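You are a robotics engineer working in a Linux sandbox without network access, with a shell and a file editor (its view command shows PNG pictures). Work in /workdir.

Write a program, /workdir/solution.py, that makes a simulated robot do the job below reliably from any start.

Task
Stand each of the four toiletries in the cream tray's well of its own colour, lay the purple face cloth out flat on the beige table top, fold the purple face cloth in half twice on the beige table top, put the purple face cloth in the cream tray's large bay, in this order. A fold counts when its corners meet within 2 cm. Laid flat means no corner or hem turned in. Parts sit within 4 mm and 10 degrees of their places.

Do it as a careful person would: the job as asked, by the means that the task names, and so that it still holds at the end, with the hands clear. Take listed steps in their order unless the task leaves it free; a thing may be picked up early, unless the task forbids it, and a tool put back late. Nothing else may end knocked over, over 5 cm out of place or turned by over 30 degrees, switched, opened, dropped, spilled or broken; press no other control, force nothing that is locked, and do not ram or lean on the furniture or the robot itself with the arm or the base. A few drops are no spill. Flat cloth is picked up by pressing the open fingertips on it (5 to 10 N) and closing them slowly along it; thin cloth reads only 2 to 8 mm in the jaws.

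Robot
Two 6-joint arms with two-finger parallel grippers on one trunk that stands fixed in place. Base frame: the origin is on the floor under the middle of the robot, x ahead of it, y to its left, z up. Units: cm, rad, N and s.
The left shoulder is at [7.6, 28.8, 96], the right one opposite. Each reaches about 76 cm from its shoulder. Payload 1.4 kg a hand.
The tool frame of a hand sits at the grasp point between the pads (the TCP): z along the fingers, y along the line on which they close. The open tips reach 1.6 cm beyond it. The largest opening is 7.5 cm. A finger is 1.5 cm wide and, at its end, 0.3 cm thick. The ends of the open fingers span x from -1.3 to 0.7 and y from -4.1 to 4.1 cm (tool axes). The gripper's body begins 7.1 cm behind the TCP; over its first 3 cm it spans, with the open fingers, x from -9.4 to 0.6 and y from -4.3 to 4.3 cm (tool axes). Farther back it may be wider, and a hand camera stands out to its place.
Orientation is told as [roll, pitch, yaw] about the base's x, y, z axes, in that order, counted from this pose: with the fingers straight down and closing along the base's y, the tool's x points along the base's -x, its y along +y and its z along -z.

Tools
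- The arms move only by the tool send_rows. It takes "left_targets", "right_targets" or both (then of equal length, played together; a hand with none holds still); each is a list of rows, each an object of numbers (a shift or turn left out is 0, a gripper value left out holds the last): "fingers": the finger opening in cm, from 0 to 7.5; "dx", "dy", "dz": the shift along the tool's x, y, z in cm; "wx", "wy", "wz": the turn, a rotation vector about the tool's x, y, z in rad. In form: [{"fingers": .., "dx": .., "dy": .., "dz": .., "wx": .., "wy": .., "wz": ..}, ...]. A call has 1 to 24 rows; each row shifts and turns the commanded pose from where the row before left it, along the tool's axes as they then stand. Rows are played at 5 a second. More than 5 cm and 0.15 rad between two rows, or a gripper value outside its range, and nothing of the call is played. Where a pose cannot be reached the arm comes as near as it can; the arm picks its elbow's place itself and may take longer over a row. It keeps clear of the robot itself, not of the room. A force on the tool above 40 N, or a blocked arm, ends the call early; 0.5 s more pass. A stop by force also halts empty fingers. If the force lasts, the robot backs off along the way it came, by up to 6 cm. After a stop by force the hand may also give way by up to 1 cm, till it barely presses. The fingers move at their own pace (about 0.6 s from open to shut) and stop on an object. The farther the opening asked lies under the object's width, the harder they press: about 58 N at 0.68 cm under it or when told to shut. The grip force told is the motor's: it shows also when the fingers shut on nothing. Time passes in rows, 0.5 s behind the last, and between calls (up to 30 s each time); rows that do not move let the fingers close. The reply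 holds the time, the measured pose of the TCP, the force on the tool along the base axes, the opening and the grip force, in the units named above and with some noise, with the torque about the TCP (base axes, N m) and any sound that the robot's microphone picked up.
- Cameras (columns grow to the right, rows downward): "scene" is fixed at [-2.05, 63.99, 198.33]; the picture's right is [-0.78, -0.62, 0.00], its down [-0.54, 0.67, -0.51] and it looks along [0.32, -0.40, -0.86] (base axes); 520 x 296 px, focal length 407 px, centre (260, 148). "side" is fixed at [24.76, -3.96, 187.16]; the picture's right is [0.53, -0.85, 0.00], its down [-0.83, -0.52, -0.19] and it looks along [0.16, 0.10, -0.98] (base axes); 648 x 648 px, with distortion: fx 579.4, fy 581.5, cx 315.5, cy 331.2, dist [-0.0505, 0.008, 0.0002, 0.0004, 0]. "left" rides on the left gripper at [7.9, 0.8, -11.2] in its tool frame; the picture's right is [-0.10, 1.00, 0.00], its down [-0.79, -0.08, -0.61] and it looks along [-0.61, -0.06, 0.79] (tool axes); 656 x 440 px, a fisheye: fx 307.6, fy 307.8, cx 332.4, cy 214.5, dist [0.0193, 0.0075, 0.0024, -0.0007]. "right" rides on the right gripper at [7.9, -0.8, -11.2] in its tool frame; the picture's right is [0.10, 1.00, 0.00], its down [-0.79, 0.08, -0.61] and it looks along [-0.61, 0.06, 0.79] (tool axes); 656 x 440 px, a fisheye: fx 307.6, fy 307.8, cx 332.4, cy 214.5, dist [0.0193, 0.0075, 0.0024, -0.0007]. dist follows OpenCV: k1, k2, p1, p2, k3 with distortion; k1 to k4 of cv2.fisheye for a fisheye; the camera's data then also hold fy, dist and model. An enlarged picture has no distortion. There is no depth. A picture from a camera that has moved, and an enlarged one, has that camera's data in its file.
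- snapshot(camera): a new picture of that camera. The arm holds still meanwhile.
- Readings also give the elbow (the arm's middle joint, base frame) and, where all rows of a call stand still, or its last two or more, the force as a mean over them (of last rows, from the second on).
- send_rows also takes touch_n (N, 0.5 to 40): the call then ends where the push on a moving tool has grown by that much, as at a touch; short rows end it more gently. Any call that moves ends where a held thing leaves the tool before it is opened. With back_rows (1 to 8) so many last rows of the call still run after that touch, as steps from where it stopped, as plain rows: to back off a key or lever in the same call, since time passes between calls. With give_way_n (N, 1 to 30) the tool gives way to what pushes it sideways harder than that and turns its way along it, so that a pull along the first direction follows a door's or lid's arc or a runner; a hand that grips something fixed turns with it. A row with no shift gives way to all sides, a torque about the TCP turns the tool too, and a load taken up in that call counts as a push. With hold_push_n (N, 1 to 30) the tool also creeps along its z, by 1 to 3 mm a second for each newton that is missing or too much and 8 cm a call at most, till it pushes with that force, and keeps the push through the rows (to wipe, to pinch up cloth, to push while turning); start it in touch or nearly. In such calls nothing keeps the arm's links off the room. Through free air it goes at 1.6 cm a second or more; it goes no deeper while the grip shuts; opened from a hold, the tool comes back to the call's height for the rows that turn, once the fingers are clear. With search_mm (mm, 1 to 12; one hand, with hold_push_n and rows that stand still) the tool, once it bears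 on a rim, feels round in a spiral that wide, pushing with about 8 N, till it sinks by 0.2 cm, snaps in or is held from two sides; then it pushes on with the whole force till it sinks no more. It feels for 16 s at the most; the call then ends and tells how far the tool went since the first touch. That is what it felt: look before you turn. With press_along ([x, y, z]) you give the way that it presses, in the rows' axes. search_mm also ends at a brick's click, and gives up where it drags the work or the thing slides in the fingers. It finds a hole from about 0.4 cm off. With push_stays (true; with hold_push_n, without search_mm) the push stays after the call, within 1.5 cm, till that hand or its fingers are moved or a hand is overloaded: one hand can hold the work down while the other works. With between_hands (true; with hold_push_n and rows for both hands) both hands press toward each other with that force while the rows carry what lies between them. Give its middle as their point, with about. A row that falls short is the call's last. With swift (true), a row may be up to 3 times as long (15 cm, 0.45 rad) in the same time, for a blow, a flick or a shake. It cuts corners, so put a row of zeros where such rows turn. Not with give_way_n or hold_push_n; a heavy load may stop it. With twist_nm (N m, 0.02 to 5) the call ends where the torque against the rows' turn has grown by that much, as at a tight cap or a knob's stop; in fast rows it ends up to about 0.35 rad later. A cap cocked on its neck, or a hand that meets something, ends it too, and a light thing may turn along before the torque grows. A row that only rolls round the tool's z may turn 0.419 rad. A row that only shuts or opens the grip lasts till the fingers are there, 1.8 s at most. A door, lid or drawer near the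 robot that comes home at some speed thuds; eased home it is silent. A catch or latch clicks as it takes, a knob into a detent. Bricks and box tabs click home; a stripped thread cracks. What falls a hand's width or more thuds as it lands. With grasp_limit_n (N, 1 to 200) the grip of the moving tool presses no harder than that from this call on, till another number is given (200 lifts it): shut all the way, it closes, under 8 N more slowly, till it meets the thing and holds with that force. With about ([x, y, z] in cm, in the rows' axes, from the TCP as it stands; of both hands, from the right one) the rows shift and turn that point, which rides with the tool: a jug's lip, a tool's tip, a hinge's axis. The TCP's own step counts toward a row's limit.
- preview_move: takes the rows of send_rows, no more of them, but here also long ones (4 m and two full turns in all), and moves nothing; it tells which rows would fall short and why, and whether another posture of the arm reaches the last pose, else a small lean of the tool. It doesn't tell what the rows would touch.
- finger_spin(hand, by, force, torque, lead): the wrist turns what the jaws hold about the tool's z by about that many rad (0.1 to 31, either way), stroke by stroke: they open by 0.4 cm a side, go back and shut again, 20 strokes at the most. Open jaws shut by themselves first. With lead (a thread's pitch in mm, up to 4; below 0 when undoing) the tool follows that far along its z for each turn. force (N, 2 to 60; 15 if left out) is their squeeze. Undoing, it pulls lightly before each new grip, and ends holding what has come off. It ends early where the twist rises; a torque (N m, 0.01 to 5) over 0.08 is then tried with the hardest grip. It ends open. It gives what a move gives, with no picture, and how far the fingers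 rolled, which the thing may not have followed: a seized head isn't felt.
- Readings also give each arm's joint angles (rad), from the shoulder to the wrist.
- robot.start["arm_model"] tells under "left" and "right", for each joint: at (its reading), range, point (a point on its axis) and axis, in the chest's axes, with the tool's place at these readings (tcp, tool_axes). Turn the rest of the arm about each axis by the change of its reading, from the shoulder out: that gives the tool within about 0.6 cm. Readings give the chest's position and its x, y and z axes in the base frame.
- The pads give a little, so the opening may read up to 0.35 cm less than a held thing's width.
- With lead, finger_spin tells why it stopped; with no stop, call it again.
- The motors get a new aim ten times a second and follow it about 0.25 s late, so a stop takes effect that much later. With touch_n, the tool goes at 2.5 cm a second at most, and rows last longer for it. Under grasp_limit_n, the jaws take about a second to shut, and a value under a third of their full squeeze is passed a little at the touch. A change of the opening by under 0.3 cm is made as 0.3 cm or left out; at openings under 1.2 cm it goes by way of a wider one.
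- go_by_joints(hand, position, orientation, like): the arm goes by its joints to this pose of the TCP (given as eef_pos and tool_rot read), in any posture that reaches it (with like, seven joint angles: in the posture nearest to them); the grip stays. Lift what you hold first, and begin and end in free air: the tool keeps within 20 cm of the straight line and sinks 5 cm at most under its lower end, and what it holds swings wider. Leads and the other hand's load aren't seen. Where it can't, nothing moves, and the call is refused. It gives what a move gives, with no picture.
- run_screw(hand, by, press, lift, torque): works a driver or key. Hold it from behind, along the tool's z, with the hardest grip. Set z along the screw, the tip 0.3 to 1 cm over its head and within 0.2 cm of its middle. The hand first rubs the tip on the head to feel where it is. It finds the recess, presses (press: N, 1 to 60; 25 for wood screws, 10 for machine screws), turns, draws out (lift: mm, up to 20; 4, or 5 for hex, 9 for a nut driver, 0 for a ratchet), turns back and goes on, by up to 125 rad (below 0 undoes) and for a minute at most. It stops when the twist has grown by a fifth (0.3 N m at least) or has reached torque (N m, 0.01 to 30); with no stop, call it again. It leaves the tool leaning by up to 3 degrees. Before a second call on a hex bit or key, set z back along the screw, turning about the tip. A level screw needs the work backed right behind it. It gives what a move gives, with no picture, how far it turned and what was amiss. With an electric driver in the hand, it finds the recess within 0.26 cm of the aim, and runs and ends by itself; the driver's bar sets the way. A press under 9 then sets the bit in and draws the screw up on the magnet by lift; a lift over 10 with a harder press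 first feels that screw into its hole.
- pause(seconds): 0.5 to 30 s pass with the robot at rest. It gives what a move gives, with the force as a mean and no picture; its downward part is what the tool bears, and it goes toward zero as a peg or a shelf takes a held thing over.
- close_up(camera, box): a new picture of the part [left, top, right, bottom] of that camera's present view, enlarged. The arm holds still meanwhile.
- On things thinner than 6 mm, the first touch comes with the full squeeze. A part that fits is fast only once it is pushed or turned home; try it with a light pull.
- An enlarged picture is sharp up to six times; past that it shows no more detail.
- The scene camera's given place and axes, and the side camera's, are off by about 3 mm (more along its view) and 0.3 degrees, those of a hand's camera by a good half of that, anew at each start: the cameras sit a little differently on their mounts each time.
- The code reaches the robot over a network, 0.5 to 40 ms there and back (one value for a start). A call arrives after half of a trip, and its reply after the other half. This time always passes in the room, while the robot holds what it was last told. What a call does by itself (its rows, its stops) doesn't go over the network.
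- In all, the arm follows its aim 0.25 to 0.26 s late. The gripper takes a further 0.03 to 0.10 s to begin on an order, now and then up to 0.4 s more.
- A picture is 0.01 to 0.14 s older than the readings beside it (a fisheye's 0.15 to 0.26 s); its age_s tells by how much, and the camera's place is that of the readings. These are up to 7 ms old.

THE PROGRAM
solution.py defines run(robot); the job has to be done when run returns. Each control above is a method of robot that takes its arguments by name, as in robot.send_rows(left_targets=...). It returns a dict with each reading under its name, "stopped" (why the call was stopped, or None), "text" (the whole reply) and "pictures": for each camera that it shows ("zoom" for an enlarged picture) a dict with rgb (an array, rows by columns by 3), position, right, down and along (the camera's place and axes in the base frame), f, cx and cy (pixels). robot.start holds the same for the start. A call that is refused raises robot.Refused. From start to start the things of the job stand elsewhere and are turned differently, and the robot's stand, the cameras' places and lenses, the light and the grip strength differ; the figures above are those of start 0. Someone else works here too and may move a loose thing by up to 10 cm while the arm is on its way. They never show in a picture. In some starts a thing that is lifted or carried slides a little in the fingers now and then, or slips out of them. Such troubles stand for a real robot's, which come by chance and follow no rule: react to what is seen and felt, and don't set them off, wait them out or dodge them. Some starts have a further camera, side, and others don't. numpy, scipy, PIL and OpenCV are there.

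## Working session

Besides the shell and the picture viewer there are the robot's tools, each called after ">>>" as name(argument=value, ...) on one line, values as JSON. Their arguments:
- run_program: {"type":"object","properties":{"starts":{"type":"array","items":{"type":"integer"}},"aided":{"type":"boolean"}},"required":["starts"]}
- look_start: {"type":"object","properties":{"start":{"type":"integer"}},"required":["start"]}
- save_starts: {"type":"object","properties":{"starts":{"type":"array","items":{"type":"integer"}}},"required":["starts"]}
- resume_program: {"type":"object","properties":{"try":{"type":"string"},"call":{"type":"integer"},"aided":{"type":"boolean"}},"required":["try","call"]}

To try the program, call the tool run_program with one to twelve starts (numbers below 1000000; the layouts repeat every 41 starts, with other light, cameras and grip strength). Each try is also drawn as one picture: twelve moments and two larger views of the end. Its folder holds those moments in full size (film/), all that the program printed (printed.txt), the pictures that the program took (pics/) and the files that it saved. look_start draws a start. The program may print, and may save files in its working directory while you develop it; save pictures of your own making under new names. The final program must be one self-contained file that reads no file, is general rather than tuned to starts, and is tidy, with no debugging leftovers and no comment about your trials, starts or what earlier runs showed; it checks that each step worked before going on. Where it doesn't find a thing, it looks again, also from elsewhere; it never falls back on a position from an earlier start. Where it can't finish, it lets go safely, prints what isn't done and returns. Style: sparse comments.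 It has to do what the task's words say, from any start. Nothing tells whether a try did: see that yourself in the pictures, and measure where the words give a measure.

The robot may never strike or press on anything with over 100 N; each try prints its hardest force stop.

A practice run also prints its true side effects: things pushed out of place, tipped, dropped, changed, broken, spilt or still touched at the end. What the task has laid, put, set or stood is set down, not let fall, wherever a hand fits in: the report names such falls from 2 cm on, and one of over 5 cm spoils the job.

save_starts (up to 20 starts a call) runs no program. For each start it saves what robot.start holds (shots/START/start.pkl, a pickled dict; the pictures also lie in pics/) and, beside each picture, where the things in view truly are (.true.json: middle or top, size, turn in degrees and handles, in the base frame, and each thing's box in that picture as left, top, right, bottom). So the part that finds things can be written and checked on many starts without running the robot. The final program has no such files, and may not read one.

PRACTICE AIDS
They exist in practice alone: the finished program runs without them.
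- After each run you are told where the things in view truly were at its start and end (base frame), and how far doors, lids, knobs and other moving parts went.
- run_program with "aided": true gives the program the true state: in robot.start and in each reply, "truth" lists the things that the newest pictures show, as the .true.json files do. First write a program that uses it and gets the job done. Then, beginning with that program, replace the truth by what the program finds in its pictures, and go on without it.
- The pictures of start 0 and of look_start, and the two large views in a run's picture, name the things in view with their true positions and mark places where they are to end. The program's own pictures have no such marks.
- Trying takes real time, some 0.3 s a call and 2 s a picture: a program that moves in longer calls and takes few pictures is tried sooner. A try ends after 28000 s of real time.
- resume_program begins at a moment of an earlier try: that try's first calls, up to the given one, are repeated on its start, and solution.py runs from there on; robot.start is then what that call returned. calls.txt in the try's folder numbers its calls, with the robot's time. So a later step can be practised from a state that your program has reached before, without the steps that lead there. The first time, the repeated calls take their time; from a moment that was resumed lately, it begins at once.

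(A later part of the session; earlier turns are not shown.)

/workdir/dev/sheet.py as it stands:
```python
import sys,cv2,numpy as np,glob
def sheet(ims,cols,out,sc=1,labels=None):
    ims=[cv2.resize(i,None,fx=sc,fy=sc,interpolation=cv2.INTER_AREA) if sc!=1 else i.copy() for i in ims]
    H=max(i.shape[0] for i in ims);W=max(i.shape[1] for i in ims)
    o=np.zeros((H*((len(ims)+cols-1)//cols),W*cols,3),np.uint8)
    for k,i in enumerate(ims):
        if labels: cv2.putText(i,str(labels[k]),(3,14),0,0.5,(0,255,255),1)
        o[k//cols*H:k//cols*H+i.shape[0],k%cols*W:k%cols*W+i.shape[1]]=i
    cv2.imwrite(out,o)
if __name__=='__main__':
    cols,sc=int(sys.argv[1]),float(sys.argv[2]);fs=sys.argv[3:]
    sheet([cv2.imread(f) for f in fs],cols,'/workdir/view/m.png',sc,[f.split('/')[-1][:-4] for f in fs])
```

```bash
cd /workdir; cat src/g_toiletries.py; cat src/x_trace.py src/y_flat.py dev/held.py dev/lib.py
```

```text
class Toiletries:
    """Finds the four toiletries and stands them in their wells."""

    def __init__(self, bot):
        self.bot, self.world = bot, bot.world
        self.cloth = np.zeros((0, 2))

    def note(self, view):
        for colour in set(TOILETRIES) - self.world.filled:
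            if not any(arm.held and arm.held[0] == colour for arm in self.bot.arms):
                foot = find_standing(view, colour, self.world)
                if foot is not None:
                    self.world.standing[colour] = foot
        v, u = np.nonzero(grown(view.colour('purple'), -4)[::4, ::4])
        xy = view.on_plane(np.c_[u, v] * 4.0, TABLE_Z + 1)
        self.cloth = np.r_[self.cloth, xy[(self.world.on_table(xy) > 0) & (norm(xy - view.origin[:2]) < 45)][::5]]

    def survey(self):
        bot, world, left, right = self.bot, self.world, self.bot.left, self.bot.right
        bot.move(right, right.pose[0] + [-5, 0, 1])
        bot.play({left: [(np.array([26, 26, 98.0]), tool(0.0)), (np.array([21, 45, 98.0]), tool(0.0))],
                  right: [(np.array([19, -33, 98.0]), tool(0.0)), (np.array([20, -22, 98.0]), tool(0.4))]}, rest=2)
        for arm in bot.arms:
            self.note(bot.look(arm))
        for turned, ahead in ((0.0, 13), (-0.8, 14), (0.8, 16)):
            self.watch({left: self.place_of('kit', [42, 45]), right: self.place_of('red', [34, -12])}, turned, ahead)
        self.hunt()

    def place_of(self, name, otherwise):
        return self.world.pose(name)[:2] if name in self.world.known else np.array(otherwise, float)

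    def watch(self, targets, turned=0.0, ahead=14.0):
        bot = self.bot
        goals = {arm: bot.lookout(arm, np.asarray(xy, float), turned, ahead) for arm, xy in targets.items()}
        if len(goals) == 2 and norm(goals[bot.left][0] - goals[bot.right][0]) < 30:
            for arm in bot.arms:
                self.watch({arm: targets[arm]}, turned, ahead)
            return
        if len(goals) == 1:
            bot.make_way(*goals.keys(), *(g[0] for g in goals.values()))
        bot.go(goals, fingers=7.5, rest=2)
        for arm in goals:
            self.note(bot.look(arm))

    def missing(self):
        return (set(TOILETRIES) - set(self.world.standing)) | ({'kit'} - self.world.known)

    def hunt(self):
        """Looks over the table from place after place till everything is found."""
        right_edge = self.world.pose('table')[1] - TABLE_SIZE[1] / 2
        for x, y in itertools.product((36, 54), right_edge + np.array([14, 36, 58, 80])):
            if not self.missing():
                return
            try:
                self.watch({self.bot.left if y > 5 else self.bot.right: [x, y]})
            except Trouble:
                continue

    def seat(self, colour):
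        return lifted(placed(self.world.pose('kit'), well(colour)), FLOOR_Z)

    @staticmethod
    def grip_height(colour):
        return max(TOILETRIES[colour][1] - 3.0, 3.9)

    def grasps(self, arm, colour, foot, leans, spare):
        """For each lean the best heading of a hand that holds the toiletry standing at `foot`, and its cost."""
        r, h, _ = TOILETRIES[colour]
        yaw, lean = np.meshgrid(arm.heading(foot) + rad(np.arange(-105, 106, 15)), leans)
        R, p, opening = tool(yaw, lean), foot + self.grip_height(colour) * UP, min(2 * r + spare, 7.5)
        crowded = any(c != colour and c not in self.world.filled and norm(f - foot) < 14 for c, f in self.world.standing.items())
        steps = [(0, 0.95), (3, 0.9), (7, 0.8)] + [(13, 0.7)] * crowded
        gap = np.min([arm.room(p + up * UP, R, opening, [colour], elbow) for up, elbow in steps], 0)
        cost = np.where(gap > 0.15, 1.5 / (np.clip(gap, 0.15, 2.0) + 0.3) + 0.3 * np.abs(yaw - arm.heading(foot)), np.inf)
        best = np.arange(len(leans)), cost.argmin(1)
        return cost[best], R[best]

    def plan(self, arm, colour, target):
        """(cost, tool axes at the pick, at the place) for carrying an upright toiletry; the lean stays the same."""
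        leans = rad(np.arange(0, 56, 5))
        (a, pick), (b, place) = (self.grasps(arm, colour, f, leans, spare) for f, spare in ((self.world.standing[colour], 2.4), (target, 1.2)))
        cost = a + b + 1.5 * np.abs(leans - 0.2)
        return cost.min(), pick[cost.argmin()], place[cost.argmin()]

    def relay_places(self, colour):
        """Bare places between the arms, the roomiest first."""
        world = self.world
        xy = np.stack(np.mgrid[29:50:3.0, -12:26:3.0], -1).reshape(-1, 2)
        room = np.minimum(world.clearance(lifted(xy, 75.0), [colour]), world.on_table(xy))
        room = np.minimum(room, box_distance(within(world.pose('kit'), xy), KIT_HALF))
        if len(self.cloth):
            room = np.minimum(room, norm(xy[:, None] - self.cloth).min(1))
        cost = norm(xy - [34, 6]) / 10 - np.minimum(room, 10)
        return [lifted(xy[k], TABLE_Z) for k in np.argsort(cost)[:6] if room[k] > 4]

    def choose(self):
        """The next carry: straight into a well where an arm can do that, else to a place that both arms reach."""
        world, options = self.world, []
        todo = [c for c in TOILETRIES if c in world.standing and c not in world.filled]
        for rank, colour in enumerate(todo):
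            for arm in self.bot.arms:
                if max(norm(f[:2] - arm.kin.base) for f in (world.standing[colour], self.seat(colour))) < 68:
                    options.append((self.plan(arm, colour, self.seat(colour))[0] + 0.3 * rank, colour, arm, None))
        if not any(o[0] < 4.5 for o in options):
            for rank, colour in enumerate(todo):
                arm = min(self.bot.arms, key=lambda a: norm(world.standing[colour][:2] - a.kin.base))
                for spot in self.relay_places(colour)[:3]:
                    if norm(spot - world.standing[colour]) > 8:
                        options.append((self.plan(arm, colour, spot)[0] + 0.3 * rank + 3, colour, arm, spot))
        options = [o for o in options if np.isfinite(o[0])]
        if not options:
            raise Trouble('no toiletry can be reached')
        return min(options, key=lambda o: o[0])[1:]

    def pick(self, arm, colour, target):
        bot, world = self.bot, self.world
        r, h, _ = TOILETRIES[colour]
        for _ in range(4):
            cost, R, place = self.plan(arm, colour, target)
            foot = world.standing[colour]
            if not np.isfinite(cost):
                raise Trouble(f'no grasp on the {colour} one')
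            bot.make_way(arm, foot, target)
            bot.go({arm: (foot + (h + 3.5) * UP, R)}, fingers=min(2 * r + 2.4, 7.5), rest=2)
            seen = find_standing(bot.look(arm), colour, world, foot, 14)
            if seen is None:
                del world.standing[colour]
                raise Trouble(f'the {colour} one is not where it was')
            world.standing[colour] = seen
            if norm(seen - foot) < 1.2:
                break
        else:
            raise Trouble(f'the {colour} one does not stay put')
        grasp = seen + self.grip_height(colour) * UP
        if not bot.play({arm: [(lifted(grasp, arm.pose[0][2] - 0.7), R), (grasp, R)]}, step=2.0, rest=1):
            raise Trouble(f'met something at the {colour} one')
        if norm(arm.pose[0] - grasp) > 0.2:
            bot.settle(arm, grasp, R, 0.2)
        bot.grip([arm], 2 * r - 0.9, rest=3)
        if abs(arm.opening - 2 * r + 0.1) > 0.45:
            bot.grip([arm], 7.5 if arm.opening > 2 * r else min(2 * r + 2.4, 7.5))
            raise Trouble(f'the fingers did not close on the {colour} one')
        arm.hold(colour, seen + ((arm.pose[0] - seen) @ R[:, 1]) * R[:, 1], UP)
        del world.standing[colour]
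        return place

    def check_load(self, arm, view):
        """Measures how the toiletry sits in the fingers."""
        colour, foot, axis = arm.load()
        if arm.opening < 2 * TOILETRIES[colour][0] * CAP_SHARE - 0.5:
            raise Trouble(f'the {colour} one has left the fingers')
        fits = [fit_toiletry(view, colour, foot - slid * axis, axis, [0.3, 0.3, 0.3], 0.05, cap=False) for slid in (0, 0.8, 1.6)]
        foot, axis, share, _ = max(fits, key=lambda f: f[2] - 0.1 * norm(f[0] - foot))
        trace('load', self.bot, arm, view, foot, axis, share)
        if share > 0.4:
            arm.hold(colour, foot, axis)

    @staticmethod
    def standing_at(arm, foot, R):
        """The tool pose nearest to the axes R at which the held toiletry stands upright at `foot`."""
        axis = R @ arm.held[2]
        R = turn(unit(np.cross(axis, UP)) * math.acos(min(axis[2], 1.0))) @ R
        return foot - R @ arm.held[1], R

    def line_up(self, arm, colour, height, R, within):
        for _ in range(4):
            self.check_load(arm, self.bot.look(arm))
            goal = self.seat(colour) + height * UP
            off = arm.load()[1] - goal
            if norm(off[:2]) < within and abs(off[2]) < 0.4:
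                return
            if norm(off[:2]) > 1.5:
                self.bot.go({arm: self.standing_at(arm, self.seat(colour) + 4.5 * UP, R)}, rest=2)
            else:
                self.bot.settle(arm, *self.standing_at(arm, goal, R), 0.06)

    def lower(self, arm, foot, R):
        """Sets the held toiletry down; tells whether it got all the way."""
        self.bot.move(arm, *self.standing_at(arm, foot + 0.5 * UP, R), step=1.0, press=True)
        self.bot.move(arm, *self.standing_at(arm, foot - 0.5 * UP, R), step=0.5, rest=1, press=True)
        return arm.load()[1][2] < foot[2] + 0.7

    def let_go(self, arm, foot):
        colour = arm.held[0]
        r, h, _ = TOILETRIES[colour]
        self.bot.move(arm, arm.pose[0] - 0.1 * UP)
        self.bot.grip([arm], 2 * r + 1.2, rest=2)
        arm.held = None
        self.world.standing[colour] = foot
        self.bot.move(arm, lifted(arm.pose[0], foot[2] + h + 3.5), step=2.5, rest=2)
        seen = find_standing(self.bot.look(arm), colour, self.world, foot, 4)
        trace('let go', self.bot, colour, foot, seen)
        return seen

    def insert(self, arm, colour, R):
        bot = self.bot
        bot.go({arm: self.standing_at(arm, self.seat(colour) + 4.5 * UP, R)}, rest=2)
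        for _ in range(5):
            self.line_up(arm, colour, RING_Z - FLOOR_Z + 0.7, R, 0.07)
            if self.lower(arm, self.seat(colour), R):
                self.world.filled.add(colour)
                self.let_go(arm, self.seat(colour))
                return
            bot.rise([arm], 1.5, rest=2)
        raise Trouble(f'the {colour} one does not go into its well')

    def set_down(self, arm, spot, R):
        self.bot.go({arm: self.standing_at(arm, spot + 2.5 * UP, R)}, rest=2)
        self.check_load(arm, self.bot.look(arm))
        self.lower(arm, spot, R)
        colour = arm.held[0]
        seen = self.let_go(arm, spot)
        if seen is not None:
            self.world.standing[colour] = seen

    def carry(self):
        colour, arm, spot = self.choose()
        trace('carry', self.bot, colour, arm.name, spot)
        R = self.pick(arm, colour, self.seat(colour) if spot is None else spot)
        if spot is None:
            self.insert(arm, colour, R)
        else:
            self.set_down(arm, spot, R)


import pickle, time, traceback
_log = open('log.txt', 'w') if __name__ != '__main__' else None
_S = dict(t=0, n=0, T={}, t0=time.time(), calls=0)
np.set_printoptions(suppress=True, linewidth=200, precision=2)
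NAMES = dict(blue='shower gel bottle', orange='shampoo bottle', pink='hand cream jar', green='deodorant stick')


def say(*a):
    _log.write('%5.1f ' % _S['t'] + ' '.join(str(round(x, 2) if isinstance(x, float) else x) for x in a) + '\n'); _log.flush()


def spy(robot):
    for name in ('send_rows', 'snapshot', 'pause', 'close_up'):
        def wrapped(_f=getattr(robot, name), **k):
            r = _f(**k); _S['calls'] += 1
            for t in r.get('truth', []): _S['T'][t['name']] = t
            _S['t'] = r.get('time_s', _S['t'])
            return r
        setattr(robot, name, wrapped)
    for t in robot.start.get('truth', []): _S['T'][t['name']] = t


def draw(o,C=None,size=300,half=24,marks=()):
    g=np.stack(np.meshgrid(np.linspace(half,-half,size),np.linspace(half,-half,size)),-1)[...,::-1]+o.centre
    im=np.zeros((size,size,3))
    for v in o.views[::-1]:
        s=v.at(v.raw,lifted(g,74.3));ok=np.isfinite(s[...,0])&((v.at(v.hidden,lifted(g,74.3))<.5)|(im.sum(2)==0));im[ok]=s[ok]
    im=im.astype(np.uint8).copy();px=lambda p:tuple(((half-(np.array(p)[:2]-o.centre))[::-1]*size/2/half).astype(int).tolist())
    for p,s in zip(o.ring[::3],o.seen[::3]):im[min(max(px(p)[1],0),size-1),min(max(px(p)[0],0),size-1)]=(0,255,0) if s else (255,0,0)
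    for c in o.corners:cv2.circle(im,px(c.at),3,(0,255,255),1);cv2.putText(im,'%.0f'%(10*c.squareness),px(c.at-3*c.inward),0,.4,(0,0,0),1)
    if C is not None:
        for i,p in enumerate(C):cv2.circle(im,px(p),2,(255,255,0),-1);cv2.putText(im,str(i),px(np.array(p[:2])+[.5,-.7]),0,.35,(255,255,0),1)
    for p in marks:cv2.drawMarker(im,px(p),(255,0,0),1,8,1)
    return im


def corners():
    return np.array(_S['T']['purple face cloth']['own_corners']) if 'purple face cloth' in _S['T'] else None


def keep(im, tag):
    _S['k'] = _S.get('k', 0) + 1
    cv2.imwrite('c%02d_%s.png' % (_S['k'], tag), np.ascontiguousarray(im[:, :, ::-1]))
    return _S['k']


def trace(kind, bot, *a):
    if kind == 'send':
        rows, reply = a
        say('  send', _S['calls'], [(m.name[0], len(r), m.pose[0].round(2).tolist(), m.opening, m.force.round().tolist()) for m, r in rows.items()], (bot.stopped or '')[:110])
    elif kind == 'look':
        arm, v = a; _S['n'] += 1; W = bot.world
        pickle.dump(dict(x=W.x, known=W.known, filled=W.filled, standing=W.standing, origin=v.origin, axes=v.axes, tint=v.tint, arm=arm.name, pose=arm.pose, held=arm.held,
                         pic=dict(rgb=cv2.imencode('.jpg', v.raw[:, :, ::-1], [1, 97])[1], f=v.focal[0], fy=v.focal[1], cx=v.centre[0], cy=v.centre[1], dist=v.dist), T=_S['T']), open('v%03d.pkl' % _S['n'], 'wb'))
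        say(' look', _S['n'], arm.name, [len(g[1]) for g in v.fit.lines], v.confirms, 'kit', W.pose('kit'), 'red', W.pose('red'), 'sl', np.degrees(arm.slack).round(1), 'real', round(time.time() - _S['t0']))
    elif kind == 'load':
        arm, v, foot, axis, share = a; c = arm.held[0]; t = _S['T'].get(NAMES[c]); k = _S['T'].get('cream shower kit tray')
        seat = placed(bot.world.pose('kit'), well(c)); extra = ''
        if t and k: extra = 'true', np.array(t['centre'][:2]) - placed(np.r_[k['centre'][:2], rad(k['yaw'])], well(c)), t.get('foot_top_z'), t.get('tilt')
        say(' load', c, 'off', foot[:2] - seat, 'z', foot[2], 'tilt', np.degrees(axis[:2]), 'moved', foot - arm.load()[1], 'share', share, *extra)
    elif kind == 'outline':
        o = a[0]; k = keep(draw(o, corners()), 'o'); t = _S['T'].get('purple face cloth', {})
        pickle.dump(dict(ring=o.ring, seen=o.seen, T=t, views=list(range(_S['n'] - len(o.views) + 1, _S['n'] + 1)), centre=o.centre), open('o%02d.pkl' % k, 'wb'))
        say('OUTLINE', k, 'seen', o.seen.mean(), 'area', o.area / CLOTH_SIDE ** 2, 'open', t.get('lies_open'), t.get('own_corners'))
    elif kind == 'close':
        arm, o, old, c = a
        if o.found:
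            o.centre = old.at; k = keep(draw(o, corners(), half=8, marks=[old.at]), 'n')
        say(' close', arm.name, _S.get('k'), 'shift', c and c.at - old.at, c and c.squareness, 'true', corners() is not None and norm(corners()[:, :2] - (c or old).at).min())
    elif kind == 'pinch':
        say(' PINCH', [(m.name[0], m.opening, (m.tip - lifted(xy, 0)).round(1).tolist(), m.force.round().tolist(), round(math.degrees(facing(R))), round(math.degrees(math.acos(-R[2, 2])))) for m, (xy, R) in a[0].items()])
    else:
        say(kind, *a)


def bottles(bot):
    job = Toiletries(bot)
    job.survey()
    say('found', job.world.standing, job.world.leaflet)
    for _ in range(12):
        if len(job.world.filled) == 4:
            break
        try:
            job.carry()
        except Trouble as e:
            say('TROUBLE', e); print('TROUBLE', e)
            for a in bot.arms:
                if a.held:
                    bot.world.filled.add(a.held[0]); a.held = None
            bot.rise([a for a in bot.arms if a.pose[0][2] < 88] or [bot.left], 5)
    return job


def run(robot):
    spy(robot)
    bot = Bot(robot)
    try:
        job = bottles(bot)
        cloth = Cloth(bot, np.median(job.cloth, 0))
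        room, cloth.place = cloth.best_place(bot.world.pose('red'))
        say('PLACE', room, cloth.place, cloth.centre)
        for _ in range(7):
            try:
                if cloth.flatten():
                    print('flat'); break
            except Trouble as e:
                say('TROUBLE', e); print('TROUBLE', e)
                cloth.hands.release(bot.arms)
        bot.park(*bot.arms)
    except Exception:
        print(traceback.format_exc()[-600:])
    print('filled', sorted(bot.world.filled), _S['t'], _S['calls'], round(time.time() - _S['t0']))
exec(open('/workdir/dev/lib.py').read())
I=[]
for f in sys.argv[2:]:
    v,W,d=load_view('runs/%s.pkl'%f);im=v.raw.copy();p,R=d['pose']
    if d['held']:
        c,foot,axis=d['held'];foot,axis=p+R@foot,R@axis
        for u in v.project(outline(c,foot,axis,v.origin)[0]):cv2.circle(im,tuple(u.astype(int).tolist()),1,(0,255,255),-1)
    for c in TOILETRIES:
        for u in v.project(lifted(placed(W.pose('kit'),well(c)+circle(24)*(TOILETRIES[c][0]+.5)),RING_Z)):cv2.circle(im,tuple(u.astype(int).tolist()),1,(255,255,0),-1)
    for u in v.project(lifted(placed(W.pose('kit'),kit_rim(20)[0]),RIM_Z)):cv2.circle(im,tuple(u.astype(int).tolist()),1,(255,0,0),-1)
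    I.append(im[:290,110:550])
show(I,3,float(sys.argv[1]))
import sys,glob,pickle,time
sys.path[:0]=['/workdir/dev']
from sheet import sheet
for _f in sorted(glob.glob('/workdir/src/[a-w]_*.py')): exec(compile(open(_f).read(),_f,'exec'))
np.set_printoptions(suppress=True,linewidth=220,precision=2)


def load_view(f):
    d=pickle.load(open(f,'rb'));p=dict(d['pic']);p['rgb']=cv2.imdecode(p['rgb'],1)[:,:,::-1].copy()
    p['position']=d['origin'];p['right'],p['down'],p['along']=d['axes'].T
    v=View(p,d['tint']);W=World();W.x=d['x'];W.known=d['known'];W.filled=d['filled'];W.standing=d['standing']
    return v,W,d
def show(imgs,cols=3,scale=1.0,name='m'):
    imgs=[cv2.resize(np.clip(i,0,255).astype(np.uint8),None,fx=scale,fy=scale,interpolation=cv2.INTER_AREA) for i in imgs]
    h=max(i.shape[0] for i in imgs);w=max(i.shape[1] for i in imgs);rows=-(-len(imgs)//cols);o=np.zeros((rows*h,cols*w,3),np.uint8)
    for k,i in enumerate(imgs):o[k//cols*h:k//cols*h+i.shape[0],k%cols*w:k%cols*w+i.shape[1]]=i if i.ndim==3 else i[...,None]
    cv2.imwrite('/workdir/view/%s.png'%name,o[:,:,::-1])
def draw(o,C=None,size=300,half=24,marks=()):
    g=np.stack(np.meshgrid(np.linspace(half,-half,size),np.linspace(half,-half,size)),-1)[...,::-1]+o.centre
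    im=np.zeros((size,size,3))
    for v in o.views[::-1]:
        s=v.at(v.raw,lifted(g,74.3));ok=np.isfinite(s[...,0])&((v.at(v.hidden,lifted(g,74.3))<.5)|(im.sum(2)==0));im[ok]=s[ok]
    im=im.astype(np.uint8).copy();px=lambda p:tuple(((half-(np.array(p)[:2]-o.centre))[::-1]*size/2/half).astype(int).tolist())
    for p,s in zip(o.ring[::3],o.seen[::3]):im[min(max(px(p)[1],0),size-1),min(max(px(p)[0],0),size-1)]=(0,255,0) if s else (255,0,0)
    for c in o.corners:cv2.circle(im,px(c.at),3,(0,255,255),1);cv2.putText(im,'%.0f'%(10*c.squareness),px(c.at-3*c.inward),0,.4,(0,0,0),1)
    if C is not None:
        for i,p in enumerate(C):cv2.circle(im,px(p),2,(255,255,0),-1);cv2.putText(im,str(i),px(np.array(p[:2])+[.5,-.7]),0,.35,(255,255,0),1)
    for p in marks:cv2.drawMarker(im,px(p),(255,0,0),1,8,1)
    return im
```

```bash
cd /workdir; cat src/h_outline.py src/i_hands.py src/j_cloth.py
```

```text
class Corner:
    """A point of the cloth's outline: its place, the ways along its two edges and how far these run straight."""

    def __init__(self, ring, seen, k, step):
        def stretch(sign, start, end):
            return ring[(k + sign * np.arange(round(start / step), round(end / step) + 1)) % len(ring)]

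        lines = []
        for sign in (1, -1):
            points = stretch(sign, 0.8, 3.6)
            way = np.linalg.svd(points - points.mean(0))[2][0]
            lines.append((points.mean(0), way * np.sign(way @ (points[-1] - points[0]))))
        (a, u), (b, v) = lines
        self.edges, self.inward = np.array([u, v]), unit(u + v)
        self.angle = math.acos(np.clip(u @ v, -1, 1))
        apex = a + u * np.linalg.lstsq(np.c_[u, -v], b - a, rcond=1e-3)[0][0]
        self.blunt = norm(ring - apex).min()
        self.at = apex if self.blunt < 0.6 else ring[k]
        self.runs = []
        for sign in (1, -1):
            points = stretch(sign, 0.8, 32) - self.at
            bulge = np.abs(np.tril(left_of(unit(points)) @ points.T)).max(1)
            self.runs.append(norm(points[np.argmax(np.r_[bulge > 0.3 + 0.025 * norm(points), True]) - 1]))
        self.seen = seen[(k + np.arange(-8, 9)) % len(ring)].mean() > 0.7

    @property
    def squareness(self):
        """About 1 for one of the cloth's own corners lying free, less for the end of a fold."""
        right = math.exp(-((self.angle - np.pi / 2) / 0.3) ** 2)
        return right * (0.5 + 0.25 * np.minimum(np.array(self.runs) / 10, 1).sum()) / (1 + (self.blunt / 0.8) ** 2)


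class Outline:
    """The cloth's outline on the table top, merged from some views."""
    CELL, STEP = 0.15, 0.2

    def __init__(self, views, centre, half=36.0, z=TABLE_Z + 0.3):
        self.views = views
        self.origin = np.asarray(centre[:2]) - half
        cells = self.origin + self.CELL * np.stack(np.mgrid[:2 * half / self.CELL, :2 * half / self.CELL], -1)
        cloth, bare = np.zeros((2,) + cells.shape[:2], bool)
        for view in views:
            purple = view.colour('purple')
            clear = ~purple & ~view.hidden & (view.table | view.colour('red') | ~view.by_fingers) & (view.value > 30)
            close = norm(cells - view.origin[:2]) < 1.9 * (view.origin[2] - z)
            found = view.at(blur(np.dstack([purple, clear]), 0.7), lifted(cells, z)) > 0.5
            cloth |= found[..., 0] & close
            bare |= found[..., 1] & close
        parts = blobs(grown(grown(cloth & ~bare, -1), 1), 20 / self.CELL ** 2)
        self.found, self.corners = bool(parts), []
        if not parts:
            return
        self.mask = ndimage.binary_fill_holes(parts[0])
        self.area, self.centre = self.mask.sum() * self.CELL ** 2, cells[self.mask].mean(0)
        pixels = max(cv2.findContours(self.mask.astype(np.uint8), cv2.RETR_EXTERNAL, cv2.CHAIN_APPROX_NONE)[0], key=len)[:, 0, ::-1]
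        seen = grown(bare & ~self.mask, 5)[tuple(pixels.T)]
        ring = ndimage.gaussian_filter1d(cells[tuple(pixels.T)], 1.2, axis=0, mode='wrap')
        length = np.r_[0, np.cumsum(norm(np.diff(ring, axis=0)))]
        even = np.arange(0, length[-1], self.STEP)
        self.ring = np.stack([np.interp(even, length, c) for c in ring.T], -1)
        self.seen = np.interp(even, length, seen) > 0.5
        ahead, back = (np.roll(self.ring, k, 0) - self.ring for k in (-10, 10))
        bend = wrap(bearing(ahead) - bearing(-back))
        bend *= np.sign(bend.sum())
        peaks = np.nonzero((bend == ndimage.maximum_filter1d(bend, 21, mode='wrap')) & (bend > 0.6))[0]
        self.corners = [c for c in (Corner(self.ring, self.seen, k, self.STEP) for k in peaks) if c.seen]

    def nearest(self, xy, within):
        near = [c for c in self.corners if norm(c.at - xy) < within]
        return min(near, key=lambda c: norm(c.at - xy), default=None)

    def box(self):
        """The rectangle that fits best, as its four corners, and how far the outline strays from it near each of them."""
        (x, y), size, angle = cv2.minAreaRect(self.ring.astype(np.float32))
        pose, half = np.array([x, y, rad(angle)]), np.array(size) / 2
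        local = within(pose, self.ring)
        side = np.argmin(np.c_[half - local, half + local], 1)
        lines = []
        for k in range(4):
            points = self.ring[side == k] if (side == k).sum() > 5 else self.ring
            vx, vy, px, py = cv2.fitLine(points.astype(np.float32), cv2.DIST_HUBER, 0.2, 0.01, 0.01).ravel()
            lines.append((np.array([-vy, vx]), vx * py - vy * px))
        corners = np.array([np.linalg.lstsq(np.array([a[0], b[0]]), np.array([a[1], b[1]]), rcond=1e-3)[0]
                            for a, b in zip(lines, lines[1:] + lines[:1])], float)
        return corners, norm(corners[:, None] - self.ring).min(1)


def aimed(heading, lean, yaw):
    """Fingers leaning toward `heading`, and turned about themselves to face `yaw`."""
    return tool(heading, lean) @ turn(np.asarray(heading - yaw)[..., None] * UP)


class ClothHands:
    """Looks at the cloth, pinches it, carries it and lets it go."""
    OPEN = 3.5

    def __init__(self, bot):
        self.bot, self.world = bot, bot.world

    def viewpoint(self, arm, centre, aside):
        """(cost, pose) from which this hand's camera takes in the cloth about `centre`."""
        side = np.sign(arm.kin.base[1])
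        back, shift, yaw, lean = (a.ravel() for a in np.meshgrid([22, 18, 27, 33], np.array([0, 6, 13, -6]), rad([0, 20, 40, -15]), rad([20, 30])))
        yaw = -side * (yaw + 0.012 * aside)
        R = tool(yaw, lean)
        eye = centre + np.c_[-back, side * (aside + shift)]
        p = lifted(eye, 101.0) - (R @ CAMERA) * [1, 1, 0]
        cost = np.abs(back - 22 - 25 * (lean - 0.35)) / 10 + np.abs(shift) / 10 + np.abs(yaw - bearing(centre - eye) * 0.4) + lean
        cost[(arm.room(p, R, self.OPEN, elbow=0.7) < 2) | (norm(p[:, :2] - arm.kin.base) < 17)] = np.inf
        return cost.min(), (p[cost.argmin()], R[cost.argmin()])

    def observe(self, centre):
        """The cloth's whole outline, looked for about `centre`."""
        bot, views = self.bot, []
        for aside in (17, 22, 14):
            options = {arm: self.viewpoint(arm, centre, aside) for arm in bot.arms}
            if max(cost for cost, _ in options.values()) > 2.2:
                arm = min(bot.arms, key=lambda a: norm(centre - a.kin.base))
                options = {arm: self.viewpoint(arm, centre, 14 - aside)}
                if not np.isfinite(options[arm][0]):
                    break
                bot.make_way(arm, options[arm][1][0])
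            bot.go({arm: pose for arm, (_, pose) in options.items()}, fingers=7.5, rest=2)
            views += [bot.look(arm) for arm in options]
            outline = Outline(views, centre)
            if not outline.found:
                break
            trace('outline', bot, outline)
            if outline.seen.mean() > 0.93 or len(views) > 2:
                return outline
            centre = outline.centre
        raise Trouble('the cloth is not where it was')

    def pinch_axes(self, arm, xy, yaw=None):
        """(cost, tool axes) for a pinch at `xy` with both fingertips level, facing `yaw` or the reverse if possible."""
        heading = arm.heading(xy)
        wanted = heading if yaw is None else heading + wrap(yaw - heading, np.pi)
        yaws, leans = (a.ravel() for a in np.meshgrid(wanted + rad([0, -12, 12, -25, 25, -45, 45, -70, 70]), rad(np.arange(0, 41, 5))))
        R = tool(yaws, leans)
        gap = np.min([arm.room(*by_tip(lifted(xy, z), R), self.OPEN, elbow=elbow) for z, elbow in ((74.5, 1.0), (81, 0.8))], 0)
        cost = np.where(gap > 0.1, np.abs(yaws - wanted) + leans + 0.5 / (np.clip(gap, 0.1, 1.5) + 0.3) - 0.28, np.inf)
        return cost.min(), R[cost.argmin()]

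    def apart(self, poses):
        """The clearance between the two hands at these poses."""
        (a, ra), (b, rb) = (arm.balls(p, R, arm.kin.inverse(p, R)[0], self.OPEN) for arm, (p, R) in poses.items())
        return (norm(a[:, None] - b) - ra[:, None] - rb).min()

    def hover(self, spots):
        """Takes the hands over their spots, {arm: (xy, tool axes)}, and gives their views."""
        bot = self.bot
        goals = {arm: by_tip(lifted(xy, 81.0), R) for arm, (xy, R) in spots.items()}
        if len(goals) == 1:
            bot.make_way(*goals.keys(), *(g[0] for g in goals.values()))
        bot.go(goals, fingers=7.5, rest=2)
        return {arm: bot.look(arm) for arm in goals}

    def close_on(self, spots, opening=OPEN, depth=1.7):
        """Presses the open fingertips on the cloth and shuts them. Gives the hands that caught nothing."""
        bot = self.bot
        bot.play({arm: [by_tip(lifted(xy, 77.0), R)] for arm, (xy, R) in spots.items()}, step=2.5, fingers=opening, rest=1)
        bot.play({arm: [by_tip(lifted(xy, z), R) for z in (75.2, TABLE_Z - depth)] for arm, (xy, R) in spots.items()}, step=1.5, rest=1, press=True)
        bot.grip(spots, 0.0)
        trace('pinch', bot, spots)
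        return [arm for arm in spots if arm.opening < 0.08]

    def pinch(self, corners, inset=2.0):
        """Pinches the cloth at its corners, {arm: (corner, tool axes)}. Gives the corners as they were last seen."""
        bot, todo, corners = self.bot, list(corners), dict(corners)
        for attempt in range(4):
            spots = {arm: (corners[arm][0].at + inset * corners[arm][0].inward, corners[arm][1]) for arm in todo}
            if attempt:
                bot.play({arm: [by_tip(lifted(xy, 81.0), R)] for arm, (xy, R) in spots.items()}, fingers=7.5, rest=2)
            views = {arm: bot.look(arm) for arm in todo} if attempt else self.hover(spots)
            for arm, view in views.items():
                old, R = corners[arm]
                close = Outline([view], old.at, 16)
                corner = close.nearest(old.at, 3.0) if close.found else None
                trace('close', bot, arm, close, old, corner)
                if corner is None and not (close.found and norm(close.ring - old.at).min() < 1.5):
                    raise Trouble('the cloth has shifted')
                corners[arm] = corner or old, R
                spots[arm] = corners[arm][0].at + (inset + 0.4 * attempt) * corners[arm][0].inward, R
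            todo = self.close_on(spots)
            if not todo:
                return {arm: corner for arm, (corner, _) in corners.items()}
        raise Trouble('the fingers catch no cloth')

    def carrying(self, arm, tip, yaw, lean=0.0):
        """The pose with the fingertips at `tip`, facing `yaw`, that leans the least beyond `lean`."""
        heading, leans = arm.heading(tip), np.arange(lean, 1.0, 0.03)
        p, R = by_tip(tip, aimed(heading, leans, heading + np.clip(wrap(yaw - heading), -1.85, 1.85)))
        q, margin = arm.kin.inverse(p, R)
        good = (margin > 0.1) & (q[:, 2] > (0.95 if tip[2] < 80 else 0.8))
        if not good.any():
            raise Trouble(f'the {arm.name} hand does not reach that far')
        return p[good.argmax()], R[good.argmax()]

    def carry(self, ways, step=3.0, rest=0):
        """Moves hands that hold cloth through their poses, {arm: [pose, ...]}."""
        for _ in range(3):
            if self.bot.play(ways, step=step, rest=rest, press=True):
                break
            if 'held thing' not in self.bot.stopped or any(arm.opening < 0.08 for arm in ways):
                raise Trouble(f'stopped with the cloth: {self.bot.stopped}')
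            done = min(np.argmin([norm(p - arm.pose[0]) for p, _ in way]) for arm, way in ways.items())
            ways = {arm: way[done:] for arm, way in ways.items()}
        if any(arm.opening < 0.08 for arm in ways):
            raise Trouble('the cloth has left the fingers')

    def release(self, arms):
        self.bot.grip(arms, self.OPEN)
        self.bot.play({arm: [(arm.pose[0] + 2 * UP, arm.pose[1]), self.carrying(arm, lifted(arm.tip, max(arm.tip[2] + 3, 83)), facing(arm.pose[1]))]
                       for arm in arms}, step=2.5)


class Cloth:
    """Lays the face cloth out flat, folds it twice and puts it in the bay."""

    def __init__(self, bot, centre):
        self.bot, self.world, self.hands = bot, bot.world, ClothHands(bot)
        self.centre, self.place = centre, None
        self.held_at = np.zeros((0, 2))

    def best_place(self, red):
        """(room, middle) of the best place for the flat cloth, with the red tray at the pose `red`."""
        world, half = self.world, CLOTH_SIDE / 2
        middles = np.stack(np.mgrid[42.5:52:1.0, -20:22:0.5], -1).reshape(-1, 2)
        edge = middles[:, None] + sides([half, half], 13, 0)[0]
        gaps = [world.on_table(edge) - 0.5, world.from_leaflet(edge) - 0.5, box_distance(within(world.pose('kit'), edge), KIT_HALF)]
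        if red is not None:
            gaps.append(box_distance(within(red, edge), RED_HALF))
        room = np.min(gaps, (0, 2))
        reach = np.max([norm(middles + [half - 1.3, np.sign(arm.kin.base[1]) * (half - 1.3)] - arm.kin.base) for arm in self.bot.arms], 0)
        score = np.minimum(room, 3.5) + 0.1 * np.minimum(room, 7) - 0.05 * reach - np.maximum(reach - 58, 0) - 0.1 * np.abs(middles[:, 0] - 44.5)
        return room[score.argmax()], middles[score.argmax()]

    def look(self):
        outline = self.hands.observe(self.centre)
        self.centre = outline.centre
        return outline

    @staticmethod
    def is_flat(outline):
        corners, gaps = outline.box()
        lengths = norm(corners - np.roll(corners, 1, 0))
        trace('flat', None, lengths, gaps, outline.area / CLOTH_SIDE ** 2)
        return np.abs(lengths - CLOTH_SIDE).max() < 1.5 and gaps.max() < 0.9 and outline.area > 0.95 * CLOTH_SIDE ** 2

    def worth(self, corner):
        fresh = norm(self.held_at - corner.at).min(initial=9) > 4
        return corner.squareness * (1 if fresh else 0.7) + 0.25 * fresh * (corner.angle < 2.2)

    def pair_worth(self, a, b):
        """How likely the cloth is to hang flat when held at these two corners."""
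        span = norm(a.at - b.at)
        straight = min(max((run for run, edge in zip(c.runs, c.edges) if edge @ (o.at - c.at) > 0.95 * span), default=0) for c, o in ((a, b), (b, a)))
        return self.worth(a) + self.worth(b) + 0.4 * min(straight / span, 1) - 0.15 * max(span - CLOTH_SIDE - 1.5, 0)

    def best_pair(self, outline):
        """The two corners to lift the cloth by, {arm: (corner, tool axes)}; None if it has to be drawn over first."""
        hands, left, right = self.hands, self.bot.left, self.bot.right
        pairs = sorted(((self.pair_worth(a, b), a, b) for a, b in itertools.permutations(outline.corners, 2)
                        if a.at[1] > b.at[1] and norm(a.at - b.at) > 10), key=lambda p: -p[0])
        for worth, a, b in pairs:
            if worth < pairs[0][0] - 0.45:
                break
            spots = {arm: c.at + 2 * c.inward for arm, c in ((left, a), (right, b))}
            axes = {arm: hands.pinch_axes(arm, xy) for arm, xy in spots.items()}
            if all(np.isfinite(cost) for cost, _ in axes.values()):
                if hands.apart({arm: by_tip(lifted(spots[arm], 75), R) for arm, (_, R) in axes.items()}) > 2.0:
                    return {left: (a, axes[left][1]), right: (b, axes[right][1])}
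        return None

    def draw_over(self, outline):
        """Drags the cloth by its best corner across its place, so that the rest of it trails within the other hand's reach."""
        hands, options = self.hands, []
        side = 1 if outline.centre[1] < self.place[1] else -1
        for corner in outline.corners:
            start = corner.at + 2 * corner.inward
            goal = np.array([np.clip(start[0], 33, 46), self.place[1] + side * 12])
            for arm in self.bot.arms:
                cost, R = hands.pinch_axes(arm, start)
                if norm(goal - arm.kin.base) < 61 and norm(goal - start) > 6:
                    options.append((0.3 * cost - self.worth(corner) + 0.01 * start[0], corner, arm, R, goal))
        cost, corner, arm, R, goal = min(options, key=lambda o: o[0], default=[np.inf] * 5)
        if not np.isfinite(cost):
            raise Trouble('no corner of the cloth can be reached')
        self.bot.make_way(arm, corner.at, goal)
        hands.pinch({arm: (corner, R)})
        start, yaw = arm.tip[:2], facing(R)
        shares = np.linspace(0, 1, 6)
        hands.carry({arm: [hands.carrying(arm, lifted(start + (goal - start) * t, z), yaw + t * wrap(arm.heading(goal) - yaw))
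                           for t, z in zip(shares, (76.5, 77.5, 77.5, 77.5, 77, 74.9))]})
        hands.release([arm])
        self.centre = (outline.centre + goal - start + goal) / 2
        self.held_at = np.zeros((0, 2))

    def spread(self, pair):
        """Lifts the cloth with both hands, draws it taut and lays it down while pulling it toward the robot."""
        bot, hands, arms = self.bot, self.hands, self.bot.arms
        hands.pinch(pair)
        line = bot.left.tip[:2] - bot.right.tip[:2]
        span, near = norm(line), self.place[0] - CLOTH_SIDE / 2 + 1.2
        yaws = {arm: np.clip(facing(arm.pose[1]) + np.pi / 2 - bearing(line), -0.6, 0.6) for arm in arms}

        def at(x, z, span, lean=0.0):
            return {arm: hands.carrying(arm, [x, self.place[1] + np.sign(arm.kin.base[1]) * span / 2, z], yaws[arm], lean) for arm in arms}

        def through(*stops):
            return {arm: [stop[arm] for stop in stops] for arm in arms}

        middle = (bot.left.tip[0] + bot.right.tip[0]) / 2
        top = min(near + 30, 6 + math.sqrt(56 ** 2 - (17 + abs(self.place[1])) ** 2))
        first = {arm: hands.carrying(arm, arm.tip + 4 * UP, facing(arm.pose[1])) for arm in arms}
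        hands.carry(through(first, at(max(min(middle, top), 36), 90, span - 1), at((min(middle, top) + top) / 2, 100, span - 1), at(top, 108, span - 1)), rest=1)
        lag = span - 1 - norm(bot.left.tip - bot.right.tip)
        for span in np.arange(span + 1, 43, 2.0):
            hands.carry(through(at(top, 108, span)), rest=1)
            taut = norm(bot.left.tip - bot.right.tip)
            trace('stretch', bot, span, taut, lag)
            if span - taut > 1.3:
                break
        stops = [(top + 1, 106), (top - 0.33 * (top - near), 90), (top - 0.7 * (top - near), 79.5), (near + 1, 76), (near, 74.9)]
        hands.carry(through(*(at(x, z, taut + 0.2) for x, z in stops)), step=2.5, rest=1)
        self.held_at = np.array([arm.tip[:2] for arm in arms])
        hands.release(arms)
        self.centre = self.place

    def flatten(self):
        outline = self.look()
        if self.is_flat(outline):
            return outline
        pair = self.best_pair(outline)
        if pair is None:
            self.draw_over(outline)
        else:
            self.spread(pair)
        return None
```

```bash
cd /workdir; python3 dev/held.py 1.0 017_start10/v013 017_start10/v015 017_start10/v027 017_start10/v028 017_start11/v011 017_start11/v012
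```

```text
(no output)
```

View /workdir/view/m.png

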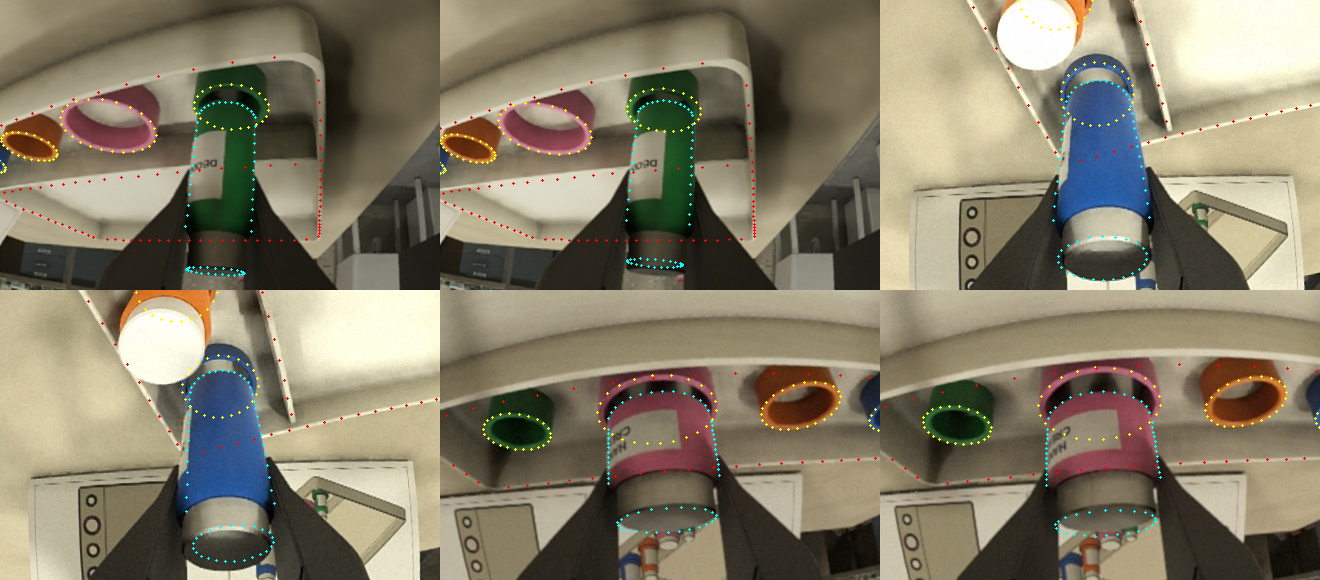

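```bash
cd /workdir/runs; for s in 6 36 12 28; do echo == $s; grep -E "OUTLINE|PINCH|flat|TROUBLE|PLACE|close" 017_start$s/log.txt | sed -n '/PLACE/,$p' | cut -c1-200; done
```

```text
== 6
214.0 PLACE 5.69 [43.5  0. ] [ 57.84 -29.75]
220.6 OUTLINE 1 seen 1.0 area 0.38 open 0.36 [[61.2, -25.7, 74.2], [68.8, -16.4, 74.3], [60.4, -35.8, 74.3], [46.8, -27.6, 74.4]]
220.6 flat [12.85 27.35 15.26 22.03] [0.93 1.48 0.69 3.05] 0.38
230.5  close right 2 shift [-0.13 -0.  ] 0.72 true 0.02
235.5  PINCH [('r', 0.34, [0.1, -0.2, 74.3], [-2.0, -0.0, 8.0], 3, 0)]
247.2 OUTLINE 3 seen 1.0 area 0.61 open 0.59 [[56.1, -1.0, 74.3], [67.7, -11.4, 74.3], [40.8, -13.5, 75.2], [45.2, 14.8, 74.7]]
247.2 flat [20.01 32.4  28.18 20.64] [3.11 1.14 0.59 0.14] 0.61
251.4  close left 4 shift [-0.09  0.12] 0.42 true 0.07
251.4  close right 5 shift [-0.65  1.65] 0.52 true 0.32
260.8  PINCH [('l', 0.39, [0.1, -0.6, 74.0], [1.0, -1.0, 7.0], -23, 0), ('r', 0.52, [0.3, 0.4, 74.2], [-1.0, -0.0, 9.0], 25, 0)]
276.5 OUTLINE 6 seen 1.0 area 1.0 open 0.97 [[57.3, 15.4, 74.7], [57.4, -14.4, 74.4], [28.1, -14.4, 74.6], [28.2, 14.5, 74.4]]
276.5 flat [30.1  29.08 28.91 29.2 ] [0.32 0.1  0.14 0.29] 1.0
== 36
190.5 PLACE 4.69 [44.5 -6. ] [ 58.03 -27.63]
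194.6 OUTLINE 1 seen 1.0 area 0.35 open 0.33 [[65.9, -29.3, 74.2], [76.8, -26.3, 74.4], [60.2, -38.4, 74.3], [51.2, -22.5, 74.5]]
194.6 flat [11.25 30.65 15.31 19.48] [2.14 1.08 0.75 1.77] 0.35
205.1  close right 2 shift [0.19 0.78] 0.75 true 0.12
213.9  PINCH [('r', 0.48, [0.4, -0.5, 74.6], [-3.0, -1.0, 8.0], 7, 5)]
226.1 OUTLINE 3 seen 1.0 area 0.59 open 0.58 [[59.5, -8.5, 74.3], [60.2, -23.6, 74.3], [37.5, -5.2, 74.3], [48.4, 9.8, 74.5]]
226.1 flat [28.63 20.03 29.33 16.79] [1.28 0.31 1.11 3.2 ] 0.59
230.6  close left 4 shift [ 0.22 -0.37] 0.89 true 0.4
230.6  close right 5 shift [-0.03  0.  ] 0.79 true 0.43
239.8  PINCH [('l', 0.56, [0.7, -0.6, 74.9], [1.0, -1.0, 9.0], -46, 10), ('r', 0.57, [1.5, 0.8, 74.6], [-2.0, -0.0, 6.0], 9, 25)]
256.6 OUTLINE 6 seen 1.0 area 0.99 open 0.97 [[57.7, -19.6, 74.7], [28.7, -19.1, 74.3], [28.1, 9.2, 74.3], [56.7, 10.1, 74.5]]
256.6 flat [29.63 28.47 29.48 29.31] [0.11 0.13 0.88 0.32] 0.99
== 12
264.6 PLACE 4.78 [42.5 12.5] [ 52.64 -12.52]
272.4 OUTLINE 1 seen 1.0 area 0.4 open 0.39 [[56.4, -10.2, 74.3], [66.5, -3.2, 74.3], [50.0, -18.2, 74.3], [41.3, -11.9, 74.5]]
272.4 flat [13.76 26.33 16.56 24.3 ] [2.43 1.29 0.49 3.81] 0.4
281.2  close left 2 shift [0.04 0.23] 0.78 true 0.47
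289.8  PINCH [('l', 0.35, [1.2, -1.3, 74.6], [-0.0, 0.0, 6.0], -49, 25)]
304.2 OUTLINE 3 seen 1.0 area 0.47 open 0.47 [[54.2, 7.0, 74.3], [52.5, -7.9, 74.3], [42.2, 18.2, 74.3], [41.6, 24.9, 74.3]]
304.2 flat [28.74 13.24 32.12 14.94] [2.34 2.86 2.63 0.1 ] 0.47
308.1 TROUBLE stopped on the way: row 13 (row 13: the arm would meet the other arm; short by 1.6 cm and 0.017 rad)
313.4 OUTLINE 4 seen 1.0 area 0.48 open 0.47 [[54.2, 7.0, 74.3], [52.5, -7.9, 74.3], [42.2, 18.2, 74.3], [41.6, 24.9, 74.3]]
313.4 flat [28.7  12.92 32.28 15.49] [1.66 3.04 2.56 0.4 ] 0.48
317.6  close left 5 shift [-0.32  0.06] 0.59 true 4.17
317.6  close right 6 shift [1.01 2.27] 0.36 true 9.08
322.1  PINCH [('l', 0.42, [0.1, -0.0, 75.2], [0.0, -1.0, 2.0], -10, 0), ('r', 0.35, [0.3, 0.2, 74.5], [3.0, 1.0, 0.0], 30, 40)]
338.5 OUTLINE 7 seen 1.0 area 0.57 open 0.56 [[41.2, -0.2, 74.6], [31.3, -5.4, 74.6], [40.2, 22.7, 74.3], [37.9, 29.2, 74.3]]
338.5 flat [13.4  35.61 19.79 26.64] [0.91 2.54 0.07 1.38] 0.57
341.6  close left 8 shift [-0.18 -0.05] 0.87 true 0.49
341.6  close right 9 shift [-0.07  0.54] 0.87 true 0.57
350.6  PINCH [('l', 0.7, [0.2, -0.9, 74.2], [-1.0, -1.0, 15.0], -4, 0), ('r', 0.45, [-0.0, 0.8, 74.4], [-2.0, -1.0, 8.0], 43, 5)]
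351.9 TROUBLE stopped with the cloth: stopped in row 4 (right hand): the held thing left the tool; the commanded pose is now the measured one
358.0 OUTLINE 10 seen 1.0 area 0.58 open 0.58 [[42.0, 1.1, 74.4], [31.7, -5.3, 74.6], [39.9, 23.3, 74.3], [38.0, 29.8, 74.3]]
358.0 flat [28.1  13.13 34.96 21.4 ] [0.89 0.16 4.33 0.08] 0.58
362.2  close left 11 shift [-0.54 -0.16] 0.82 true 0.46
362.2  close right 12 shift [-0.57  0.63] 0.64 true 0.54
367.1  PINCH [('l', 0.38, [-0.1, -0.9, 74.1], [-3.0, -2.0, 15.0], -3, 0), ('r', 0.26, [-0.0, 0.8, 74.4], [-1.0, -1.0, 8.0], 43, 5)]
383.0 OUTLINE 13 seen 0.98 area 0.93 open 0.9 [[24.2, -1.7, 75.1], [51.6, -1.7, 74.6], [49.6, 28.0, 74.3], [22.9, 25.9, 75.6]]
383.0 flat [29.89 26.74 29.01 27.76] [0.5  0.27 0.9  0.6 ] 0.93
387.8  close left 14 shift [-0.26  0.07] 0.94 true 0.35
387.8  close right 15 shift [0.08 0.12] 0.85 true 0.26
392.1  PINCH [('l', 0.29, [0.2, -0.6, 74.2], [-3.0, -1.0, 8.0], -5, 0), ('r', 0.35, [1.2, 1.6, 74.6], [-3.0, -2.0, 6.0], 34, 20)]
407.6 OUTLINE 16 seen 1.0 area 0.82 open 0.81 [[48.7, -3.2, 74.3], [30.4, -1.5, 74.3], [30.3, 25.8, 75.6], [51.3, 26.2, 74.3]]
407.6 flat [26.21 27.94 22.83 29.78] [0.36 0.55 0.75 0.79] 0.82
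412.5  close left 17 shift [-0.55  0.05] 0.81 true 0.42
412.5  close right 18 shift [-0.21  0.35] 0.76 true 0.3
417.7  PINCH [('l', 0.35, [0.1, -0.3, 74.2], [-2.0, 0.0, 8.0], -6, 0), ('r', 0.26, [1.1, 1.3, 74.5], [-2.0, -1.0, 6.0], 34, 15)]
== 28
299.6 PLACE 4.68 [44.5 -7.5] [ 62.39 -26.67]
303.2 OUTLINE 1 seen 1.0 area 0.36 open 0.34 [[68.3, -27.4, 74.2], [79.7, -24.4, 74.3], [61.7, -36.2, 74.3], [54.3, -20.8, 74.4]]
303.2 flat [29.04 14.22 21.24 11.41] [0.9  0.84 1.73 1.77] 0.36
312.8  close right 2 shift [0.08 0.2 ] 0.76 true 0.27
321.4  PINCH [('r', 0.16, [0.9, -0.4, 74.6], [-2.0, -1.0, 8.0], 9, 10)]
323.4 TROUBLE stopped with the cloth: stopped in row 5 (right hand): the held thing left the tool; the commanded pose is now the measured one
328.4 OUTLINE 3 seen 0.82 area 0.35 open 0.35 [[68.3, -27.4, 74.2], [79.7, -24.5, 74.3], [61.8, -36.3, 74.3], [55.0, -19.5, 74.5]]
330.5 OUTLINE 4 seen 0.82 area 0.35 open 0.35 [[68.3, -27.4, 74.2], [79.7, -24.5, 74.3], [61.8, -36.3, 74.3], [55.0, -19.5, 74.5]]
333.1 OUTLINE 5 seen 0.82 area 0.34 open 0.35 [[68.3, -27.4, 74.2], [79.7, -24.5, 74.3], [61.8, -36.3, 74.3], [55.0, -19.5, 74.5]]
333.1 flat [25.09 14.71 19.92 11.64] [0.02 0.59 2.03 1.59] 0.34
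336.3  close right 6 shift [ 0.26 -0.64] 0.64 true 0.19
340.4  PINCH [('r', 0.28, [1.6, 0.1, 74.8], [-4.0, 0.0, 6.0], -4, 25)]
351.5 OUTLINE 7 seen 1.0 area 0.43 open 0.44 [[64.9, -10.8, 74.7], [52.9, -15.8, 74.3], [44.7, -2.6, 74.3], [49.8, 14.2, 74.5]]
351.5 flat [30.15 12.62 24.33 15.93] [1.92 1.6  0.75 1.08] 0.43
356.3  close left 8 shift [-0.88  1.07] 0.65 true 0.24
356.3  close right 9 shift [-0.15  0.47] 0.83 true 0.31
360.8  PINCH [('l', 0.38, [0.9, -0.9, 74.5], [-3.0, -0.0, 7.0], -23, 5), ('r', 0.36, [1.4, 1.2, 74.8], [1.0, 1.0, 4.0], 19, 35)]
376.9 OUTLINE 10 seen 1.0 area 0.82 open 0.8 [[32.2, -21.1, 75.0], [50.1, -23.1, 74.8], [52.9, 6.6, 74.3], [32.0, 7.6, 75.1]]
376.9 flat [23.97 28.85 23.89 29.32] [1.01 0.13 0.74 0.48] 0.82
381.3  close left 11 shift [0.  0.2] 0.85 true 0.16
381.3  close right 12 shift [-0.45  0.02] 0.88 true 0.08
```

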